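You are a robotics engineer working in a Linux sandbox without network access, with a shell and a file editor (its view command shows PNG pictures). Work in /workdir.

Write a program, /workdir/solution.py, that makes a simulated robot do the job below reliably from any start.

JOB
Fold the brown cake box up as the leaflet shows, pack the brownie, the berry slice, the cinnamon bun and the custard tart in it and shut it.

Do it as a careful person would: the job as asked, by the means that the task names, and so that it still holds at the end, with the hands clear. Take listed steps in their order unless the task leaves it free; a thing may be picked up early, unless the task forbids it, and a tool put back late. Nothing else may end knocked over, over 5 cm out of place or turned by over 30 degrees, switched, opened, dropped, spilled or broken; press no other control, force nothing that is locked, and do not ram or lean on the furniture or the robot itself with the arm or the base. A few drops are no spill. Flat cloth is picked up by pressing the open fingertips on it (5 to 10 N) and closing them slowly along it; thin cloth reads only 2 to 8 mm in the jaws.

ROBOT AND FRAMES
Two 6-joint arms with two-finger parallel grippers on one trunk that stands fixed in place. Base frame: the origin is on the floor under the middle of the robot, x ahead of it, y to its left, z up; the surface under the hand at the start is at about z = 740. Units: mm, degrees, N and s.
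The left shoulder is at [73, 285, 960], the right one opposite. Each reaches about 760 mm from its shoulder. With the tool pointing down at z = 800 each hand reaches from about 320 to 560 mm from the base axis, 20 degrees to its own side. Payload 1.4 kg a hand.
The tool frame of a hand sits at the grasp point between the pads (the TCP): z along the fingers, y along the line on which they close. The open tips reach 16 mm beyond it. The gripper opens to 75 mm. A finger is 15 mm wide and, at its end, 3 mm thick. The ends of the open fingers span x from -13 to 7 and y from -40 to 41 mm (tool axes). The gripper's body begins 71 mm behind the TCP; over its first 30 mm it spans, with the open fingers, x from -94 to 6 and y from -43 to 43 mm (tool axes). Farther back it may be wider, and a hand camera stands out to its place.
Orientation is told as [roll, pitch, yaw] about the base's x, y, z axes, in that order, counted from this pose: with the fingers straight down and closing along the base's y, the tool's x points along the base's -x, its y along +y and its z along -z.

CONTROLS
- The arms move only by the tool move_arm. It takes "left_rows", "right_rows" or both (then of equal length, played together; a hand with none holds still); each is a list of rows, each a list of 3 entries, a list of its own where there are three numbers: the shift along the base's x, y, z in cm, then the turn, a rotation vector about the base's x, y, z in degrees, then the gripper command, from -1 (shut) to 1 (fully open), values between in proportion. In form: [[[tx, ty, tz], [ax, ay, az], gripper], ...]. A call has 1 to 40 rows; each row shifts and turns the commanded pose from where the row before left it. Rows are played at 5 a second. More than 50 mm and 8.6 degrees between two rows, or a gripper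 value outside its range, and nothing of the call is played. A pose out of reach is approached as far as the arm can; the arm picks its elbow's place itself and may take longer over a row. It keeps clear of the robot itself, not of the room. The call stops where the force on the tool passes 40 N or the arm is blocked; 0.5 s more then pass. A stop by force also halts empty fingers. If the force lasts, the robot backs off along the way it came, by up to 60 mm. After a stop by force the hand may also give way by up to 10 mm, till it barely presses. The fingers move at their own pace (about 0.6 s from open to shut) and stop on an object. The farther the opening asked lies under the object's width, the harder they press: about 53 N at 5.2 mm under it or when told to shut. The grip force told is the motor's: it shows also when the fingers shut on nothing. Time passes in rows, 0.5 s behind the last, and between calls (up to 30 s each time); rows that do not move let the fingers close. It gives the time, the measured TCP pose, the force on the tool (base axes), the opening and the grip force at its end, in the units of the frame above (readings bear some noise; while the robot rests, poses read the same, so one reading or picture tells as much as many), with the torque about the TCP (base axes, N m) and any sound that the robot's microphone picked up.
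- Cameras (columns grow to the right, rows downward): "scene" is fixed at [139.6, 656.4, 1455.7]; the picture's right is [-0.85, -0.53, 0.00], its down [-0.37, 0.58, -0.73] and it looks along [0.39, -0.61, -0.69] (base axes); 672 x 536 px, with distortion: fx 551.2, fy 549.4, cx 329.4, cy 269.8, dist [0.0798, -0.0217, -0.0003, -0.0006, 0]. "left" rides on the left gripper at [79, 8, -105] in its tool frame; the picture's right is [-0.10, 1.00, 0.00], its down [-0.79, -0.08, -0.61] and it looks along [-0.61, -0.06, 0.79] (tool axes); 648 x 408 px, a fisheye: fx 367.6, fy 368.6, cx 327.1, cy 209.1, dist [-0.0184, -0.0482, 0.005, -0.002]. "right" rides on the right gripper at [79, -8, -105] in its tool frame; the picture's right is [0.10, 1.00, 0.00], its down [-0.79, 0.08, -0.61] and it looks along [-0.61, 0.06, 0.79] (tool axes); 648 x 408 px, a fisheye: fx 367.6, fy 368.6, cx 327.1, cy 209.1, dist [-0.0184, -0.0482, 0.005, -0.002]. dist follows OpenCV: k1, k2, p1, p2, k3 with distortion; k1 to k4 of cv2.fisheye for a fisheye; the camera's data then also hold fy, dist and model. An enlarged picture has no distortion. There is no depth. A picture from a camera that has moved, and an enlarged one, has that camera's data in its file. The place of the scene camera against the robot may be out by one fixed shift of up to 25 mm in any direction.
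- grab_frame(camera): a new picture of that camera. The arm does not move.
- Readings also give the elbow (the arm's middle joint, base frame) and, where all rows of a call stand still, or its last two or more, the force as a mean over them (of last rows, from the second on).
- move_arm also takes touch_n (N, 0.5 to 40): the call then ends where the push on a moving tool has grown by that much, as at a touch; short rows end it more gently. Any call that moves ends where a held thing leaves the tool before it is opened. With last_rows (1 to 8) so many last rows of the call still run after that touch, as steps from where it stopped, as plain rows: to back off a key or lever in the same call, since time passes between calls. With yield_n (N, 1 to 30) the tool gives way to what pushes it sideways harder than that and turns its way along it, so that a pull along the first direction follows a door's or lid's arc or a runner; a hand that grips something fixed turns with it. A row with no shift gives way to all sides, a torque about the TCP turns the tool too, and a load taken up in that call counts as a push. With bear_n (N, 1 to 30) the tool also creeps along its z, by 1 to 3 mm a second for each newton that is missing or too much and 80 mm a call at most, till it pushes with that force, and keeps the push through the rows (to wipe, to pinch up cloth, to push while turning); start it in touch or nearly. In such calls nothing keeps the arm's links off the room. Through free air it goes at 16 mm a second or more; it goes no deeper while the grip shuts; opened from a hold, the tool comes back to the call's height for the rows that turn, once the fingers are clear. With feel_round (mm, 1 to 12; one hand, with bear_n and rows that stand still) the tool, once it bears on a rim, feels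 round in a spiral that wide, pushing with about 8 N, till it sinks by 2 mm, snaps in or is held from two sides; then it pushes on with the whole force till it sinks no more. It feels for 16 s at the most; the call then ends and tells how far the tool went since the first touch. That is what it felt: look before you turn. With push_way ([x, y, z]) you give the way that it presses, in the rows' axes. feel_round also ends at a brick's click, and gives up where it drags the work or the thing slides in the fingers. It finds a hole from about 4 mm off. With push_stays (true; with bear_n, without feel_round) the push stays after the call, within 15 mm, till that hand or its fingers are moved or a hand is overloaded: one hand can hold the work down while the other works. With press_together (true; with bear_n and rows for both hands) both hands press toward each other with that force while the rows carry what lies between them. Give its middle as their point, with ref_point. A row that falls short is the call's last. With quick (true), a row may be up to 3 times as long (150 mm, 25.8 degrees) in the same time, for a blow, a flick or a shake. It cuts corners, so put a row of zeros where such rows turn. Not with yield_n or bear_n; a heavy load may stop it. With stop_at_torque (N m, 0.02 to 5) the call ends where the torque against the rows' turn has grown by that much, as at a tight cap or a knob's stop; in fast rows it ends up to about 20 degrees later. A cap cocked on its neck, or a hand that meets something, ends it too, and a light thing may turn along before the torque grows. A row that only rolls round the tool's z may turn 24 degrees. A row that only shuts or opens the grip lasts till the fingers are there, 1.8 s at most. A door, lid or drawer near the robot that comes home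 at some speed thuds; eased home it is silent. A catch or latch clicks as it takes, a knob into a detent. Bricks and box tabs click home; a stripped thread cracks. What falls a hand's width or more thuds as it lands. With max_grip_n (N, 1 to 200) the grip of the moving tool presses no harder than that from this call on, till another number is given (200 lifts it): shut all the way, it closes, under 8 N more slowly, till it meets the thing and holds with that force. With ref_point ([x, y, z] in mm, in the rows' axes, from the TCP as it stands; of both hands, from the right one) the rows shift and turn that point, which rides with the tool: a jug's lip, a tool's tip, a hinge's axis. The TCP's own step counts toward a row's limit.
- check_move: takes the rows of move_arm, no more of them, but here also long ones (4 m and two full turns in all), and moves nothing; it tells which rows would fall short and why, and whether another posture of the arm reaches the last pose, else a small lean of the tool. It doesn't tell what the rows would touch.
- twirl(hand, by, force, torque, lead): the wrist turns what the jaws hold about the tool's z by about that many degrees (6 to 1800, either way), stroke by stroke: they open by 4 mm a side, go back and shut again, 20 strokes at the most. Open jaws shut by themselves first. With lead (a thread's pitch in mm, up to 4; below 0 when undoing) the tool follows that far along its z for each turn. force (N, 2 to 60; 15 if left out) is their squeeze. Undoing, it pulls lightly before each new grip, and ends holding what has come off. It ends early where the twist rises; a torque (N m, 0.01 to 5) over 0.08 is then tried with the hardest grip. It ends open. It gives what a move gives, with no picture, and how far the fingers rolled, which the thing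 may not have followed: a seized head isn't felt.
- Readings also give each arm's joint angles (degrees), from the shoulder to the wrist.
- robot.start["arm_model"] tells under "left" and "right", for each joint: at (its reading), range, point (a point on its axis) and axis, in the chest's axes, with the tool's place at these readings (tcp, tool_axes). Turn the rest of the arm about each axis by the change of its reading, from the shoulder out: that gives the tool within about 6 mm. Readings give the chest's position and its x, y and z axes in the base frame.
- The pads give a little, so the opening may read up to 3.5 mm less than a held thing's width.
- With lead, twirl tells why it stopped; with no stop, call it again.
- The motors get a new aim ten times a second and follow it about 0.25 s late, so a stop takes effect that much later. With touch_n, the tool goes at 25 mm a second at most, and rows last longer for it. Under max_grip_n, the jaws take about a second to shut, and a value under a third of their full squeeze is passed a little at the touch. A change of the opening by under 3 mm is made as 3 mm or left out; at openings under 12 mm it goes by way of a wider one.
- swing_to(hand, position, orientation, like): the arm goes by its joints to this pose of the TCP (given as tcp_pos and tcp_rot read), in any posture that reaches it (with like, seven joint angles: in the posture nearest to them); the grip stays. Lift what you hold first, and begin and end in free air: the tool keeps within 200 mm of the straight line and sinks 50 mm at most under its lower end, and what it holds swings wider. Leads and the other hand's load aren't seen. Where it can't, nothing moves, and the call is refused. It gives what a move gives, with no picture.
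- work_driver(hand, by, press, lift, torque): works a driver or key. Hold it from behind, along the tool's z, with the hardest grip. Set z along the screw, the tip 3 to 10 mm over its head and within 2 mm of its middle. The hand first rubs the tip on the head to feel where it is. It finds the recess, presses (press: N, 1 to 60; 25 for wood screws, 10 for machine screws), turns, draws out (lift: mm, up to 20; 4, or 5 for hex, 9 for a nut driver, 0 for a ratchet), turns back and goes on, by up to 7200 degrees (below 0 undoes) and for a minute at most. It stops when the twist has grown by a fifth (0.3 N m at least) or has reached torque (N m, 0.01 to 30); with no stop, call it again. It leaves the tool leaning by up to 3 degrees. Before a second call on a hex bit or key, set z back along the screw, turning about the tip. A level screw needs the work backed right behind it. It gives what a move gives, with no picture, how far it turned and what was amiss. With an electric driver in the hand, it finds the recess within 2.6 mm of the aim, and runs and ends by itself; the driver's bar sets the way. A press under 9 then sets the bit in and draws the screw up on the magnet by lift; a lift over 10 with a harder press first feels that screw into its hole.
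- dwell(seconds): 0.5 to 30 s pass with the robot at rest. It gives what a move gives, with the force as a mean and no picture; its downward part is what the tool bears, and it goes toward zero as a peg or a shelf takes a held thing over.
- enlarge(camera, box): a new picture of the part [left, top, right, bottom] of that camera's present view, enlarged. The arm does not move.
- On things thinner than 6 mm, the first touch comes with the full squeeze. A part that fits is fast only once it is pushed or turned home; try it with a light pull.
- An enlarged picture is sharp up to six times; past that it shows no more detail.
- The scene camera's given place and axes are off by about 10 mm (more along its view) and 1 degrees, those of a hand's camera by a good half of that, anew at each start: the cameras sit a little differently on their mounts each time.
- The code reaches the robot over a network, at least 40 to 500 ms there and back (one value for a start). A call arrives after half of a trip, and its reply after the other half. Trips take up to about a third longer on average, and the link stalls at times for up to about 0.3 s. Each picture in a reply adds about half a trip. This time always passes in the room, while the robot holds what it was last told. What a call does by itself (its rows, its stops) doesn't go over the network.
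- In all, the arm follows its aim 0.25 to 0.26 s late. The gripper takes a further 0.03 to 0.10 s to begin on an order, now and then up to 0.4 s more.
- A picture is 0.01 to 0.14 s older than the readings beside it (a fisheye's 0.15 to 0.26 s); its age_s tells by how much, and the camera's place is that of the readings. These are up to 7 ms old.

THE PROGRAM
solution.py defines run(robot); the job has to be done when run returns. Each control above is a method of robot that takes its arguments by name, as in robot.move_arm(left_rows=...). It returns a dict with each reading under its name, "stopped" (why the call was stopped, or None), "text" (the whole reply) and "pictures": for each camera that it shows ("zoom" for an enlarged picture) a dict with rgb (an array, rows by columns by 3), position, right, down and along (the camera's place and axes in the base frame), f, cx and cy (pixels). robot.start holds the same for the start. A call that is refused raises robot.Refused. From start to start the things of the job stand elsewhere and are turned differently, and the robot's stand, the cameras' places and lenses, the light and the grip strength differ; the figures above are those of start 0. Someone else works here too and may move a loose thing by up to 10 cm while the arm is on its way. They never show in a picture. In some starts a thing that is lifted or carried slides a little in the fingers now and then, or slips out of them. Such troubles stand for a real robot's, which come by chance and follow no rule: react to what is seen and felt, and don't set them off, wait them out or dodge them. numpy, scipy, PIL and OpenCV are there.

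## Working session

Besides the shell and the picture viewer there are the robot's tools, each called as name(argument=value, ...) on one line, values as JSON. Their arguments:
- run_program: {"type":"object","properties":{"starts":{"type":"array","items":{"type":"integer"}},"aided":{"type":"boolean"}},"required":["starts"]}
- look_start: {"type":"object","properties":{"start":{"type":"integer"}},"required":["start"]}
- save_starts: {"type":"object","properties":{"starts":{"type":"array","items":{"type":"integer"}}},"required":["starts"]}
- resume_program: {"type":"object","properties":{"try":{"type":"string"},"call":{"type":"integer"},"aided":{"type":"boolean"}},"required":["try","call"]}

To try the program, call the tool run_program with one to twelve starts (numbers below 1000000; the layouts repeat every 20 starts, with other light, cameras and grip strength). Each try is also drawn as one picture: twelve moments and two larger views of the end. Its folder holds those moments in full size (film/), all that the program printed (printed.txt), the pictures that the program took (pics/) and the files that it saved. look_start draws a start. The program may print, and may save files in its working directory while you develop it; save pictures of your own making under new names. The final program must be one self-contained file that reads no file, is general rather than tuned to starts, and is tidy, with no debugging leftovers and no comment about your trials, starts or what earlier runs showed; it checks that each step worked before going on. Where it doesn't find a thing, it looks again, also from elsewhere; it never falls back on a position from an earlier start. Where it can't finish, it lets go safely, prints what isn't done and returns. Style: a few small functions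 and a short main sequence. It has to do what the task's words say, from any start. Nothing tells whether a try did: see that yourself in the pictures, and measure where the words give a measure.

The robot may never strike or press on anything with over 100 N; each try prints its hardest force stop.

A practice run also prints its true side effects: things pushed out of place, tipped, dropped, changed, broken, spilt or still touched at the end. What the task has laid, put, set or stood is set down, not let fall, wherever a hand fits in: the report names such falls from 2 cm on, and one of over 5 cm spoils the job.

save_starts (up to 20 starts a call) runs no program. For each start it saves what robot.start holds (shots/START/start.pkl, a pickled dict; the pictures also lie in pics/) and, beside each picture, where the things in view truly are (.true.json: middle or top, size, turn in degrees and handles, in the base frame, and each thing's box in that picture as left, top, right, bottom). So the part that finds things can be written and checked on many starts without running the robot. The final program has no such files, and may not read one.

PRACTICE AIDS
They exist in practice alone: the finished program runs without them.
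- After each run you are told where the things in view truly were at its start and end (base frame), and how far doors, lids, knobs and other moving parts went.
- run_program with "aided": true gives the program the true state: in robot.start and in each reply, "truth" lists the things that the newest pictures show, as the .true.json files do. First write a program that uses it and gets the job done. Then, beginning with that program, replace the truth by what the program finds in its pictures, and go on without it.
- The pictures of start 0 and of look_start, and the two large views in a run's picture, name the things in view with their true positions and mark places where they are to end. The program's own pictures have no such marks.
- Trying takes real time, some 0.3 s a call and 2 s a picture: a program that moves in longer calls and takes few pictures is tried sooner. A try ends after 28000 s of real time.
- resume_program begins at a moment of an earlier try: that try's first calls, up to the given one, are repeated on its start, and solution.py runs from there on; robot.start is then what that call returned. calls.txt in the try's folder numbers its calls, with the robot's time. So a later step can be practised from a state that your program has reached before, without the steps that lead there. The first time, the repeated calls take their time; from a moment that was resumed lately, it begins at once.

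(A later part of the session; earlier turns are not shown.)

```bash
cd /workdir/d2; cat lib2.py
```

```text
# ---------------------------------------------------------------- tracks

def tool_pose(tips, way, camera):
    """The tool with the middle of its fingertips at a point, pointing this way, its camera toward that side."""
    z = unit(way)
    x = unit(camera - np.dot(camera, z) * z)
    return pose(np.asarray(tips, float) - 16 * z, np.column_stack([x, np.cross(z, x), z]))


def back(T, by):
    return T @ pose(-by * Z)


def room(hand, track, things):
    """The least room, in mm, that the arm has at these (pose, opening); a degree of a joint counts as 3."""
    least = np.inf
    for T, width in track:
        q = ik(hand, T)
        if margin(q) < 0:
            return -99 + margin(q)
        b = balls(hand, q, width)
        body = b[b[:, 3] > 12]
        least = min(least, 3 * margin(q), 2 * (q[2] - 30), chest_gap(b), gap(b, things), (body[:, 2] - body[:, 3]).min() - TABLE + 10)
    return least


def swept(hand, track, spare=35):
    return np.vstack([balls(hand, ik(hand, T), width) for T, width in track]) + [0, 0, 0, spare]


def roll_track(box, angles, name, grasp, most, rest):
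    """Comes to a flap, pinches it, turns it about its crease and back to where it will rest, and lets go."""
    def at(angle):
        return box @ folded({**angles, name: angle})[name] @ grasp

    start = angles[name]
    come = [(back(at(start), 70), 64), (at(start), 64)]
    turn = [(at(a), 0) for a in [*np.linspace(start, most, 13), most, *np.linspace(most, rest, 6)]]
    return come, turn, [(at(rest), 26), (back(at(rest), 70), 26)]


def ear_tracks(box, angles, s, t, most=140):
    for side in (87, 80):
        for lean in (0, 15, -15, 30):
            for c in (-1, 1):
                grasp = tool_pose([s * 120, t * (127 + 3 * c), 1.5], rot(Z, s * t * lean) @ (-s * X), c * t * Y)
                yield (side, lean, c), roll_track(box, {**angles, ('side', s): side}, ('ear', s, t), grasp, most, 88)


def obstacles(rig, but=()):
    """Balls on what stands about, and on the box's raised panels but those named."""
    P = apply(rig.belief.box(), edge_points(folded(rig.belief.angles()))[0])
    P = P[(P[:, 2] > TABLE + 9) & ~owned_by(but)][::2]
    return np.vstack([np.c_[P, np.zeros(len(P))], [[0, 0, 0, 0]]])


def roomiest(hand, options, things, enough=40):
    """Of these (key, parts of a track), the first with enough room, or else that with the most."""
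    best = (-np.inf, None)
    for key, parts in options:
        best = max(best, (room(hand, [k for part in parts for k in part[::3] + part[-1:]], things), key, parts), key=lambda b: b[0])
        if best[0] > enough:
            break
    print('  plan', hand, 'room %.0f' % best[0], best[1])
    if best[0] < 0:
        raise Trouble('no room')
    return best[1:]


def follow(rig, hand, track, force=None, **options):
    if not rig.play({hand: [(rig.aim(hand, T, force), width) for T, width in track]}, **options):
        raise Trouble('stopped')


def rise(rig, hand, height=130):
    T = rig.tool(hand)
    if T[2, 3] < TABLE + height - 20:
        rig.go(hand, pose(Z * (TABLE + height - T[2, 3])) @ T, step=30, max_grip_n=200)


def arrive(rig, hand, T, width):
    """Swings the hand over to a pose, by way of poses high above the box."""
    rise(rig, hand)
    rig.swing(hand, pose(Z * max(0, TABLE + 130 - T[2, 3])) @ T, width)
    follow(rig, hand, [(T, width)], step=25)
    rig.command[hand] = rig.reading(hand)


def park(rig, hand):
    rise(rig, hand)
    rig.swing(hand, pose([330, 430 * SIDE[hand], 930], DOWN))


def pin_tracks(hand, box, spots):
    for lean in (15, 30, 45):
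        for spot in spots:
            p = apply(box, [*spot, CARD])
            out = unit((p - [60, 300 * SIDE[hand], 0]) * [1, 1, 0])
            for turn in (0, 35, -35):
                for roll in (0, 45, -45, 90, -90):
                    T = tool_pose(p + 3 * Z, rot(Z, turn) @ rot(np.cross(out, Z), lean) @ -Z, rot(Z, turn + roll) @ -out)
                    yield (lean, spot, turn, roll), [[(pose(70 * Z) @ T, 0), (T, 0)]]


def push(rig, hand):
    return -np.array(rig.last[hand + '_ft_force'])


def pin(rig, hand, spots, things, force=14):
    """Holds the box down with shut fingers on one of these spots."""
    (high, low), = roomiest(hand, pin_tracks(hand, rig.belief.box(), spots), things)[1]
    arrive(rig, hand, *high)
    follow(rig, hand, [(pose(8 * Z) @ low[0], 0)], step=20)
    rig.settle(hand, pose(8 * Z) @ low[0], 2)
    for _ in range(8):
        pressed = -push(rig, hand)[2]
        if pressed > force - 4:
            break
        rig.go(hand, pose(Z * (rig.tool(hand) - low[0])[2, 3]) @ low[0], force=-min(force, pressed + 10) * Z, step=8)
    print('  pin', apply(inv(rig.belief.box()) @ rig.tool(hand), TIP), push(rig, hand))


def tell(rig, hand, what=''):
    r = rig.last
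    print('  ' + what, apply(inv(rig.belief.box()) @ rig.tool(hand), TIP).round(), 'w%.1f/%.0f' % (r[hand + '_width'], r[hand + '_gripper_force']), 'F', (push(rig, hand) @ rig.belief.box()[:3, :3]).round(), tstr())


def fold_ear(rig, s, t, most=140, press=0):
    name = ('ear', s, t)
    things = obstacles(rig, family(('side', s)))
    key, parts = roomiest('left', ear_tracks(rig.belief.box(), rig.belief.angles(), s, t, most), things, 50)
    arrive(rig, 'left', *parts[0][0])
    rig.look('left', shifted=5)
    come, turn, go = dict(ear_tracks(rig.belief.box(), rig.belief.angles(), s, t, most))[key]
    follow(rig, 'left', come, step=20)
    rig.grip('left', 0, max_grip_n=25, wait=8)
    follow(rig, 'left', turn[:14], -press * Z, step=12, turn=6); tell(rig, 'left', 'most')
    follow(rig, 'left', turn[14:], step=12, turn=8)
    rig.grip('left', go[0][1], max_grip_n=200, wait=2)
    follow(rig, 'left', go, step=20)
    rig.belief.loosen(('side', s), 4)
    rig.belief.expect(name, 85, 10)
    rig.look('left', shifted=10)
    print(bstr(rig.belief), tstr())


def between(A, B, count):
    """Poses from A to B, both lying flat."""
    turn = untwist(B @ inv(A))[5]
    return [pose(A[:3, 3] + f * (B - A)[:3, 3], rot(Z, f * turn) @ A[:3, :3]) for f in np.linspace(0, 1, count)]


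def carry_tracks(box, angles, goal, tip=0):
    for lean in (0, 20, -20):
        for s in (s for s in (-1, 1) if angles['side', s] > 55):
            for v in (25, -25):
                for c in (-1, 1):
                    grasp = folded({('side', s): 86})['side', s] @ tool_pose([s * 112, v, 1.5], rot(Z, lean) @ (-s * X), c * Y)
                    way = [(B @ grasp, 0) for B in between(box, goal, 10)]
                    yield (lean, s, v, c), ([(pose(70 * Z) @ way[0][0], 64), (way[0][0], 64)], way, [(way[-1][0], 40), (pose(70 * Z) @ way[-1][0], 40)],
                                            [(goal @ hinge([0, -91.5, 0], X, a) @ grasp, 0) for a in np.linspace(0, tip, 8)])


def carry(rig, x, y, yaw, tip=0):
    belief = rig.belief
    goal = pose([x, y, belief.box()[2, 3]], rot(Z, yaw))
    key, parts = roomiest('left', carry_tracks(belief.box(), belief.angles(), goal, tip), obstacles(rig, PANELS))
    arrive(rig, 'left', *parts[0][0])
    rig.look('left', shifted=5)
    come, way, go, arc = dict(carry_tracks(belief.box(), belief.angles(), goal, tip))[key]
    follow(rig, 'left', come, step=20)
    rig.grip('left', 0, max_grip_n=30, wait=8); tell(rig, 'left', 'pinch')
    follow(rig, 'left', way, -1.5 * Z, step=15, turn=3, wait=1)
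    if tip:
        rig.grip('left', 0, max_grip_n=200, wait=1)
        for part in (arc, arc[::-1]):
            follow(rig, 'left', part, -4 * Z, step=15, turn=4); tell(rig, 'left', 'tip')
    rig.grip('left', go[0][1], max_grip_n=200, wait=2)
    follow(rig, 'left', go, step=20)
    belief.mean[belief.at['box'][[0, 1, 5]]] = x, y, yaw
    rig.look('left', shifted=8)
    print('carried', bstr(rig.belief), tstr())


class Stance:
    """A hand's way of working in a frame that rides with the box: its fingers close along the frame's x, its camera
    lies toward c * y, and it leans toward the camera. Pad 1 is the one at larger x, pad -1 the other, 0 their middle."""

    def __init__(self, rig, hand, local, c, lean):
        self.rig, self.hand, self.local, self.c, self.lean = rig, hand, local, c, lean

    def frame(self):
        return self.rig.belief.box() @ self.local

    def corner(self, pad, width):
        return np.array([np.interp(self.lean, [-5, 5], [-5, 6.5]), self.c * pad * width / 2, 16])

    def pose(self, point, pad=0, width=0, tilt=0):
        """The tool's pose with that pad's tip at the point, the hand tilted toward smaller x."""
        R = rot(Y, -tilt) @ rot(X, -self.c * self.lean) @ np.column_stack([self.c * Y, self.c * X, -Z])
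        return self.frame() @ pose(np.asarray(point, float) - R @ self.corner(pad, width), R)

    def stop(self, point, pad=0, width=0, tilt=0, force=(0, 0, 0), opening=None):
        aim = self.rig.aim(self.hand, self.pose(point, pad, width, tilt), self.frame()[:3, :3] @ force, self.corner(pad, width))
        return aim, width if opening is None else opening

    def go(self, *stops, **options):
        return self.rig.play({self.hand: stops}, **options)

    def width(self):
        return self.rig.width(self.hand)

    def tip(self, pad=0, more=0):
        return apply(inv(self.frame()) @ self.rig.tool(self.hand), self.corner(pad, self.width() + more))

    def tilt(self):
        across = self.c * self.frame()[:3, :3].T @ self.rig.tool(self.hand)[:3, 1]
        return np.degrees(np.arcsin(across[2]))

    def push(self):
        return push(self.rig, self.hand) @ self.frame()[:3, :3]

    def share(self):
        """How much of the hand's push pad -1 bears, by the torque at the wrist."""
        R, last = self.rig.reading(self.hand)[:3, :3], self.rig.last
        force, moment = np.array(last[self.hand + '_ft_force']) @ R, 1000 * np.array(last[self.hand + '_moment']) @ R
        return 0.5 - self.c * (moment[0] + 16 * force[1]) / min(force[2], -5) / 78


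def crease_frame(name, offset=0):
    """A frame under a flat flap's crease, with x toward its free edge."""
    _, at, axis, _ = PANELS[name]
    return pose(np.array([*at, 0]) + offset * np.abs(axis), np.column_stack([np.cross(Z, axis), -axis, Z]))


def stances(rig, hand, name, offsets, leans, keys):
    for lean in leans:
        for offset in offsets:
            for c in (-1, 1):
                h = Stance(rig, hand, crease_frame(name, offset), c, lean)
                yield (offset, c, lean), [[(h.pose(*key), key[2])] for key in keys]


def choose(rig, hand, name, offsets, leans, keys, things):
    (offset, c, lean), _ = roomiest(hand, stances(rig, hand, name, offsets, leans, keys), things)
    return Stance(rig, hand, crease_frame(name, offset), c, lean)


PRESS, BIAS, GRIP = 24, 2, 12


def bite(h, name, inside, most):
    """One fingertip holds the card down inside a crease; the other pad takes the flap's edge, and the hand tilts."""
    h.go(h.stop([-inside, 0, 16], -1, 75, 0), h.stop([-inside, 0, 6], -1, 75, 0), step=15, max_grip_n=200)
    level, s = 0, ''
    for i in range(16):
        pressed = -h.push()[2]
        if pressed > PRESS - 6:
            s += '%.2f ' % h.share()
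            if 0.55 < h.share() < 0.87:
                break
            level += np.clip(4 * (0.7 - h.share()), -1.3, 1.3)
        h.go(h.stop([-inside, 0, h.tip(-1)[2]], -1, 75, level, -min(PRESS, pressed + 10) * Z), step=8)
    s += 'n%d lv%.1f F%.0f,%.0f t%.1f z%.1f ' % (i, level, *h.push()[::2], h.tilt(), h.tip(-1)[2])
    h.rig.grip(h.hand, 0, max_grip_n=GRIP, wait=4)
    s += 'w%.0f/%.0f sh%.1f a%.0f |' % (h.width(), h.rig.last[h.hand + '_gripper_force'], h.share(), tang(name))
    for tilts in ((level + 2, level + 4, 6, 12, 18, 24), (30, 36), (43, 50)):
        if h.width() > 1.2 and tilts[0] < most:
            at, level = h.tip(-1, 6), tilts[-1]
            h.go(*[h.stop(at, -1, h.width() + 6, tilt, (-BIAS, 0, -PRESS), 0) for tilt in tilts], step=30)
            s += ' %.0f(%.0f,%.0f;%.0f,%.0f)' % (tang(name), h.tip(-1)[0], h.width(), *h.push()[::2])
    held, at = h.width(), h.tip(-1, 6)
    widths = [held, *np.arange(held, 75, 8), 75, 75]
    h.go(*[h.stop(at, -1, w + 6, level, -4 * Z, lag) for w, lag in zip(widths[1:], widths)], h.stop(at + 10 * Z, -1, 81, min(level, 15), opening=75), step=20, max_grip_n=200)
    print(s, 'rest %.0f' % tang(name))
    return held


def lift_flap(rig, name, offsets, reach, most, done):
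    inside = 69 - reach
    keys = [([-inside - 10, 0, 95], -1, 75, 0), ([-inside, 0, 3], -1, 75, -3), ([-inside, 0, 3], -1, 55, most), ([-5, 0, 3], -1, 10, most)]
    h = choose(rig, 'left', name, offsets, (10, 20, 0, -10), keys, obstacles(rig))
    arrive(rig, 'left', h.pose(*keys[0]), 75)
    rig.look(h.hand, shifted=5)
    for _ in range(6):
        held = bite(h, name, inside, most)
        h.go(h.stop(*keys[0]), step=25)
        rig.look(h.hand, shifted=8, skip=family(name))
        if done(held):
            return
    raise Trouble('flap')


def roll_front(rig):
    keys = [([x, 0, z], -1, w, tilt) for x, z, w, tilt in (
        (128, 70, 0, -30), (122, 7, 0, -35), (92, 7, 0, -35), (70, 22, 0, -35), (45, 52, 0, -30), (12, 78, 0, -25), (-12, 80, 14, -25), (-30, 68, 36, -25),
        (-36, 54, 41, -18), (-34, 36, 37, -8), (-24, 22, 27, 0), (-11, 16, 14, 0))]
    h = choose(rig, 'right', 'front', (0, -20, -40), (0, 10, -10, 20, -20, 30), keys, obstacles(rig, [('ear', s, -1) for s in (-1, 1)] + family('front')))
    arm = swept('right', [(h.pose(*key), key[2]) for key in keys[5:]])
    pin(rig, 'left', [(u, 118) for u in (0, 40, -40)], np.vstack([obstacles(rig), arm]))
    arrive(rig, 'right', h.pose(*keys[0]), 0)
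    rig.look('right', shifted=5, skip=family('front'))
    for k in keys[1:]:
        ok = h.go(h.stop(*k), step=10, turn=4); tell(rig, 'right', '')
        if not ok:
            return
    rig.grip('right', 0, max_grip_n=30, wait=5); tell(rig, 'right', 'pinch')
    h.go(h.stop([-3, 0, 18], 0, 45), h.stop([-3, 0, 110], 0, 45), step=15, max_grip_n=200); tell(rig, 'right', 'free')
    for name in ('front', 'rim', 'inner', ('side', 1), ('side', -1), ('ear', 1, -1), ('ear', -1, -1)):
        rig.belief.expect(name, 90, 2)
    rig.look('right')
```

```bash
cd /workdir/d2; cat lib3.py side.py front.py e12.py e13.py; cat ../runs/060_start30/printed.txt | tail -40; ls ../runs/060_start30 ../runs/060_start30/pics | head -60
```

```text
def reach_of(name):
    return {'side': 51.2, 'wing': 43.2, 'rim': 54.6, 'tuck': 42.7}[name if isinstance(name, str) else name[0]]


def lean_on(h, x, tilt, force):
    """Brings the inner fingertip down on the card until it presses with that force."""
    h.go(h.stop([x, 0, 16], -1, 75, tilt), h.stop([x, 0, 6], -1, 75, tilt), step=15, max_grip_n=200)
    for _ in range(8):
        pressed = -h.push()[2]
        if pressed > force - 6:
            break
        h.go(h.stop([x, 0, h.tip(-1)[2]], -1, 75, tilt, -min(force, pressed + 12) * Z), step=8)


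def bite(h, name, angle, most):
    """One fingertip holds the card down inside a crease; the other pad takes the flap's edge, and the hand tilts."""
    reach, flat = reach_of(name), angle < 7
    inside = min((71 if flat else 68) - reach * np.cos(np.radians(angle)), reach + 4)
    lean_on(h, -inside, -4.5 if flat else 1, PRESS)
    at = h.tip(-1)
    s = 'd%.0f(%.0f) F%.0f,%.0f t%.1f z%.1f ' % (inside, -at[0], *h.push()[::2], h.tilt(), at[2])
    if flat:
        h.go(*[h.stop(at, -1, max(75 - 2 * i, 69), -4.5 + 0.6 * i, -PRESS * Z, 0) for i in range(1, 11)], max_grip_n=GRIP)
    else:
        h.go(h.stop(at, -1, 69, 2, -PRESS * Z, 0), max_grip_n=GRIP, wait=4)
    s += 'w%.0f/%.0f a%.0f |' % (h.width(), h.rig.last[h.hand + '_gripper_force'], tang(name))
    for tilts in ((4, 8, 13, 18), (24, 30), (most,), (most,)):
        if h.width() > 1.2:
            at, level = h.tip(-1, 6), tilts[-1]
            h.go(*[h.stop(at, -1, h.width() + 6, tilt, (-BIAS, 0, -PRESS), 0) for tilt in tilts], step=30)
            s += ' %.0f(%.0f,%.0f;%.0f,%.0f)' % (tang(name), h.tip(-1)[0], h.width(), *h.push()[::2])
    held, at = h.width(), h.tip(-1, 6)
    widths = [held, *np.arange(held, 75, 8), 75, 75]
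    h.go(*[h.stop(at, -1, w + 6, level, -4 * Z, lag) for w, lag in zip(widths[1:], widths)], h.stop(at + 10 * Z, -1, 81, min(level, 15), opening=75), step=20, max_grip_n=200)
    print(s, 'rest %.0f' % tang(name), tstr())
    return held


def fold_flap(rig, name, offsets, goal, most=36):
    reach = reach_of(name)
    keys = [([reach - 80, 0, 95], -1, 75, 0), ([reach - 71, 0, 3], -1, 75, -4), ([reach - 71, 0, 3], -1, 55, most), ([-reach, 0, 3], -1, 10, most)]
    h = choose(rig, 'left', name, offsets, (10, 20, 0, -10), keys, obstacles(rig, family(name)))
    arrive(rig, 'left', h.pose(*keys[0]), 75)
    rig.look(h.hand, shifted=5, skip=family(name))
    for _ in range(7):
        if tang(name) > goal:
            return
        bite(h, name, np.nan_to_num(tang(name)), most)
        h.go(h.stop(*keys[0]), step=25)
        rig.command[h.hand] = rig.reading(h.hand)
        for n in family(name):
            if n in CREASES: rig.belief.expect(n, np.nan_to_num(tang(n)), 3)
        rig.look(h.hand, shifted=8)


def arc(angle, r):
    """A point on the outer face of a flap at this angle, in its crease's frame, and the way into that face."""
    way, normal = rot(Y, -angle) @ X, rot(Y, -angle) @ Z
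    return 1.5 * Z + r * way - 1.5 * normal, normal


def flatten(rig, s, r=46):
    name = ('side', s)
    start = rig.belief.angles()[name]
    keys = [(arc(start, 38)[0] + [22, 0, 70], -1, 0, 0), (arc(start, 38)[0] + [22, 0, 0], -1, 0, 0), (arc(150, r)[0], -1, 0, 0)]
    h = choose(rig, 'left', name, (30, 0), (10, 20, 0, -10), keys, np.vstack([obstacles(rig, family(name)), swept('right', [(rig.tool('right'), 0)])]))
    arrive(rig, 'left', h.pose(*keys[0]), 0)
    rig.look('left', shifted=5)
    h.go(h.stop(*keys[1]), *[h.stop(arc(a, min(r, 38 + (a - start) / 5))[0], -1, 0, 0, arc(a, r)[1] * (a - start) / 15) for a in np.linspace(start, 138, 8)], step=8)
    print('tip', h.tip(-1), h.push(), tang(name))
    for f in (12, 22, 30, 34, 34):
        ok = h.go(h.stop(h.tip(-1), -1, 0, 0, (-f / 4, 0, -f)), step=4)
        print('tip', ok, h.tip(-1), h.push(), tang(name), tang(('ear', s, 1)), tang(('ear', s, -1)))
    h.go(h.stop(h.tip(-1), -1, 0, 0), h.stop(arc(120, 46)[0], -1, 0, 0), h.stop(arc(95, 46)[0], -1, 0, 0), h.stop([15, 0, 100], -1, 0, 0), step=10)
    print('rest', tang(name), tstr())
    rig.belief.expect(name, 88, 4)
    rig.look('left', shifted=5)


def hold_tracks(box, s, angle):
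    for lean in (50, 35, 20, 0):
        for v in (0, 20, 40):
            for c in (-1, 1):
                T = box @ folded({('side', s): angle})['side', s] @ tool_pose([s * 116, v, 1.5], rot(Z, s * lean) @ (-s * X), c * Y)
                yield (lean, v, c), [[(pose(70 * Z) @ T, 50), (T, 50)]]


def press(rig, hand, T, force):
    for _ in range(8):
        pressed = -push(rig, hand)[2]
        if pressed > force - 4:
            break
        rig.go(hand, pose(Z * (rig.tool(hand) - T)[2, 3]) @ T, force=-min(force, pressed + 10) * Z, step=8)


def roll_front(rig):
    keys = [([x, 0, z], -1, w, tilt) for x, z, w, tilt in (
        (125, 70, 0, -40), (118, 10, 0, -50), (92, 9, 0, -50), (80, 30, 0, -50), (58, 60, 0, -40), (28, 80, 0, -30), (0, 86, 0, -20),
        (-18, 82, 14, -22), (-30, 68, 38, -22), (-36, 55, 42, -18), (-35, 41, 39, -8), (-28, 29, 31, 0), (-21, 21, 22, 0))]
    h = choose(rig, 'right', 'front', (15,), (0, 10, 15, 20), keys, obstacles(rig, [('ear', s, -1) for s in (-1, 1)] + family('front')))
    arm = swept('right', [(h.pose(*key), key[2]) for key in keys[5:]])
    key, _ = roomiest('left', hold_tracks(rig.belief.box(), -1, 93), np.vstack([obstacles(rig, [('side', -1)]), arm]), 10)
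    come, = dict(hold_tracks(rig.belief.box(), -1, 93))[key]
    arrive(rig, 'left', *come[0])
    rig.look('left', shifted=5)
    come, = dict(hold_tracks(rig.belief.box(), -1, 93))[key]
    follow(rig, 'left', come, step=20)
    rig.grip('left', 0, max_grip_n=200, wait=3)
    press(rig, 'left', come[1][0], 16); tell(rig, 'left', 'hold')
    rig.belief.expect(('side', -1), 92, 2)
    for key in (([30, 0, 130], 0, 0, 0), ([100, 0, 110], 0, 0, -20), keys[0]):
        arrive(rig, 'right', h.pose(*key), 0)
        rig.look('right', shifted=3)
    h.go(*[h.stop(*k) for k in keys[1:5]], h.stop(*keys[5], (-3, 0, 0)), h.stop(*keys[6], (-4, 0, 0)), step=10, turn=4); tell(rig, 'right', 'up')
    for k, f in zip(keys[7:], ((-5, 0, -2), (-5, 0, -4), (-4, 0, -5), (-2, 0, -5), (0, 0, -5), (0, 0, -5), (0, 0, -5))):
        h.go(h.stop(*k, f), step=8, turn=4); tell(rig, 'right', 'in')


def fine():
    print('     ', ' '.join('%s=%.1f' % (short(k), tang(k)) for k in ('front', 'rim', 'inner', ('side', 1), ('side', -1), ('ear', 1, -1), ('ear', -1, -1))))


def finish(rig):
    h = Stance(rig, 'right', crease_frame('front', 15), -1, 15)
    fine()
    h.go(h.stop([1.5, 0, 20], 1, 30, 3), h.stop([1.5, 0, 8], 1, 30, 3, -2 * Z), step=4, turn=3); tell(rig, 'right', 'deep'); fine()
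    for w, tilt in ((24, 0), (20, -2), (16, -4), (12, -4), (8, -3), (0, 0)):
        h.go(h.stop([1.5, 0, 8], 1, max(w, 9), tilt, opening=w), step=3, turn=3); tell(rig, 'right', 'shut'); fine()
    for grip in (25, 12):
        h.go(h.stop([-3, 0, h.tip()[2] - 1], 0, 0, 0, -0.5 * grip * Z), step=3, max_grip_n=grip, wait=3); tell(rig, 'right', 'down'); fine()
    h.go(h.stop([-3, 0, 22], 0, 45), h.stop([-3, 0, 110], 0, 45), step=15, max_grip_n=200); tell(rig, 'right', 'free')
    for name in ('front', 'rim', 'inner', ('side', 1), ('side', -1), ('ear', 1, -1), ('ear', -1, -1)):
        rig.belief.expect(name, 90, 2)
    rig.look('right')




def seat(rig, u):
    h = Stance(rig, 'right', crease_frame('front', u), -1, 15)
    arrive(rig, 'right', h.pose([-6, 0, 85]), 0)
    rig.look('right')
    rig.settle('right', h.pose([-6, 0, 60]))
    for f in (6, 12, 20, 28):
        h.go(h.stop([-6, 0, min(h.tip()[2], 56)], force=-f * Z), step=4); tell(rig, 'right', 'seat'); fine()
    h.go(h.stop([-6, 0, 100])); fine()


def trial(rig):
    global VERBOSE
    VERBOSE = False
    if stage(rig, 'g'):
        seat(rig, 15)
        rig.grip('left', 50, wait=2)
        park(rig, 'left')
        park(rig, 'right')
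        rig.look('scene'); fine()
    if stage(rig, 'h'): pass


def ear_test(rig, s, t, most, dwells):
    name = ('ear', s, t)
    things = obstacles(rig, family(('side', s)))
    key, parts = roomiest('left', ear_tracks(rig.belief.box(), rig.belief.angles(), s, t, most), things, 50)
    arrive(rig, 'left', *parts[0][0])
    rig.look('left', shifted=5)
    come, turn, go = dict(ear_tracks(rig.belief.box(), rig.belief.angles(), s, t, most))[key]
    follow(rig, 'left', [(T, 40) for T, w in come], step=20)
    for secs in dwells:
        rig.grip('left', 0, max_grip_n=25, wait=8)
        follow(rig, 'left', turn[:14], -10 * Z, step=12, turn=6)
        a = tang(name)
        for _ in range(secs // 30):
            take(rig.robot.dwell(seconds=30))
        if secs % 30: take(rig.robot.dwell(seconds=secs % 30))
        b = tang(name)
        follow(rig, 'left', turn[14:], step=12, turn=8)
        rig.grip('left', 40, max_grip_n=200, wait=4)
        print('held', secs, a, b, 'rest', tang(name), rig.last['clock'])
    take(rig.robot.dwell(seconds=30)); print('later', tang(name))


def trial(rig):
    global VERBOSE
    VERBOSE = False
    if stage(rig, 'h'):
        ear_test(rig, 1, 1, 150, (0, 0, 5, 30, 90))
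== mark h call 330 551s T[351 120 742 6.0 ear++=75 ear-+=84 side+=89 side-=91 rim=83 inner=96 front=90 ear--=90 ear+-=90]
  place room 43 [390. 170.   5.]
  plan right front_tracks room 25 (30, 0, -1)
  hold [ 56. -41.  17.] w8.5/55 F [  4.   2. -16.] T[401 174 742 5.0 ]
  plan left tracks room 44 (0, 1, 20)
  tilt [  2. -93.  18.] w8.7/55 F [  3.   1. -13.] T[402 172 758 5.0 tilt11 ]
  under [  4. 343.   8.] w0.0/42 F [-2. -2.  1.] T[402 173 758 5.0 tilt11 ]
  down [  2. -86.  17.] w8.5/55 F [  1.   2. -12.] T[403 175 742 5.0 lid=5]
  sweep [  9. 283. 110.] w0.0/42 F [-1. -3.  1.] T[405 173 742 4.0 tuck=3 lid=32]
  sweep [  7. 156. 177.] w0.0/42 F [-2. -2. -0.] T[405 173 742 4.0 tilt1 lid=73]
  sweep [  6.  55. 166.] w0.0/42 F [1. 0. 1.] T[405 173 742 4.0 lid=110]
  left [  7. 292. 193.] w0.0/42 F [ 2.  2. -0.] T[405 173 742 4.0 lid=45]
True True B[395 168 738.1 4.9 front=89 rim=91 inner=90 back=21 lid=30 side-=90 ear--=90 ear-+=85 side+=88 ear+-=90 ear++=78]
      back=-0.0 lid=45.0 tuck=1.3
== mark i call 351 586s T[405 173 742 4.0 ]
  place room 24 [390. 170.   3.]
  hold [ -5. -87.  16.] w8.7/55 F [ -2.  -0. -17.] T[406 172 742 3.0 ]
  plan left wing_tracks room 24 (0, 20, 1)
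  look B[396 167 738.1 3.8 tuck=2]
  pinch [-112.  219.  130.] w0.0/43 F [ 1.  1. -1.] T[406 172 742 3.0 ]
  most [-59. 206. 140.] w0.0/43 F [-0.  1. -1.] T[406 172 742 3.0 ]
  free [-96. 216. 186.] w29.9/0 F [-0. -0.  1.] T[406 172 742 3.0 ]
  plan left fork_tracks room 48 (25, 1)
  look B[396 167 738.1 3.8 wing-=68]
  fork [-103.  222.  127.] w43.9/0 F [-0.  1. -1.] T[406 172 741 3.0 ]
  fork [-82. 223. 127.] w43.9/0 F [ 1.  1. -0.] T[406 172 741 3.0 ]
  fork [-67. 225. 126.] w36.1/0 F [ 1.  1. -0.] T[406 172 741 3.0 ]
  fork [-56. 226. 126.] w26.0/0 F [1. 1. 0.] T[406 172 741 3.0 ]
  squeeze [-56. 226. 125.] w0.0/11 F [ 0.  0. -0.] T[406 172 741 3.0 ]
  free [-129.  235.  145.] w49.9/0 F [-0. -1.  1.] T[406 172 741 3.0 lid=42]
== mark j call 373 629s T[406 172 741 3.0 ]
  place room 25 [390. 160.  30.]
  hold [ 32. -83.  16.] w8.5/55 F [  3.   2. -14.] T[401 173 742 27.0 ]
  plan left wing_tracks room -108 (20, 0, -1)
CRASH Trouble('the left hand has no room to work') [('fold_wing', 979), ('roll_flap', 966), ('reach_lid', 959), ('approach', 760)] T[401 173 742 27.0 ]
../runs/060_start30:
calls.txt
film
film.png
log.pkl
mark_h.pkl
mark_i.pkl
mark_j.pkl
pics
printed.txt
solution.py
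v002_right.jpg
v008_scene.jpg
v010_left.jpg
v019_left.jpg
v020_scene.jpg
v024_scene.jpg
v026_left.jpg
v034_left.jpg
v046_scene.jpg

../runs/060_start30/pics:
387_scene.json
387_scene.png
390_right.json
390_right.png
396_scene.json
396_scene.png
398_left.json
398_left.png
407_left.json
407_left.png
408_scene.json
408_scene.png
412_scene.json
412_scene.png
414_left.json
414_left.png
422_left.json
422_left.png
435_scene.json
435_scene.png
```

View /workdir/start0/pics/000_scene.png

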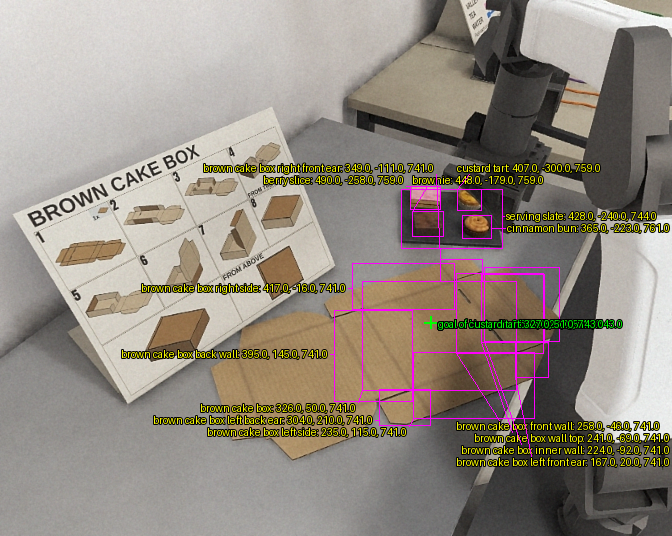

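```bash
cd /workdir; ls tmp dev | head -80; ls runs/002*/pics | head -20; tail -5 runs/055_start30/calls.txt | cut -c1-300
```

```text
dev:
base.py
dbg.py
e1.py
e2.py
e3.py
e4.py
e5.py
e6.py
kin.py
mk.sh
model.py
mont.py
rig.py
util.py

tmp:
a.png
all0.png
all1.png
b.png
f1.py
f2.py
fing.pkl
fing.py
fing2.py
fing3.py
fing4.py
fitout.py
flex.pkl
geo.py
kin0.py
l1.py
l2.py
l3.py
leaf0.png
leaf1.png
maps.py
ortho.png
ortho.py
p1.py
p2.py
p3.py
p4.py
s1.py
t.py
t1.pkl
t1.py
t2.py
t3.py
t4.py
t5.py
v000_left.jpg
v001_scene.jpg
v002_left.jpg
v003_scene.jpg
v004_left.jpg
v005_scene.jpg
v006_left.jpg
v007_scene.jpg
v008_left.jpg
v009_scene.jpg
v010_left.jpg
v011_scene.jpg
v012_left.jpg
v013_scene.jpg
v014_left.jpg
v015_scene.jpg
v016_left.jpg
v017_scene.jpg
v018_left.jpg
v019_scene.jpg
v020_left.jpg
v021_scene.jpg
v022_left.jpg
v023_scene.jpg
v024_left.jpg
v025_scene.jpg
v026_left.jpg
v027_scene.jpg
000_left.json
000_left.png
000_right.json
000_right.png
000_scene.json
000_scene.png
001_zoom.json
001_zoom.png
002_zoom.json
002_zoom.png
003_zoom.json
003_zoom.png
004_zoom.json
004_zoom.png
005_zoom.json
005_zoom.png
006_zoom.json
006_zoom.png
007_zoom.json
007_zoom.png
326 540.6 s move_arm
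327 542.0 s move_arm
328 546.8 s move_arm
329 550.6 s move_arm
330 550.7 s grab_frame
```

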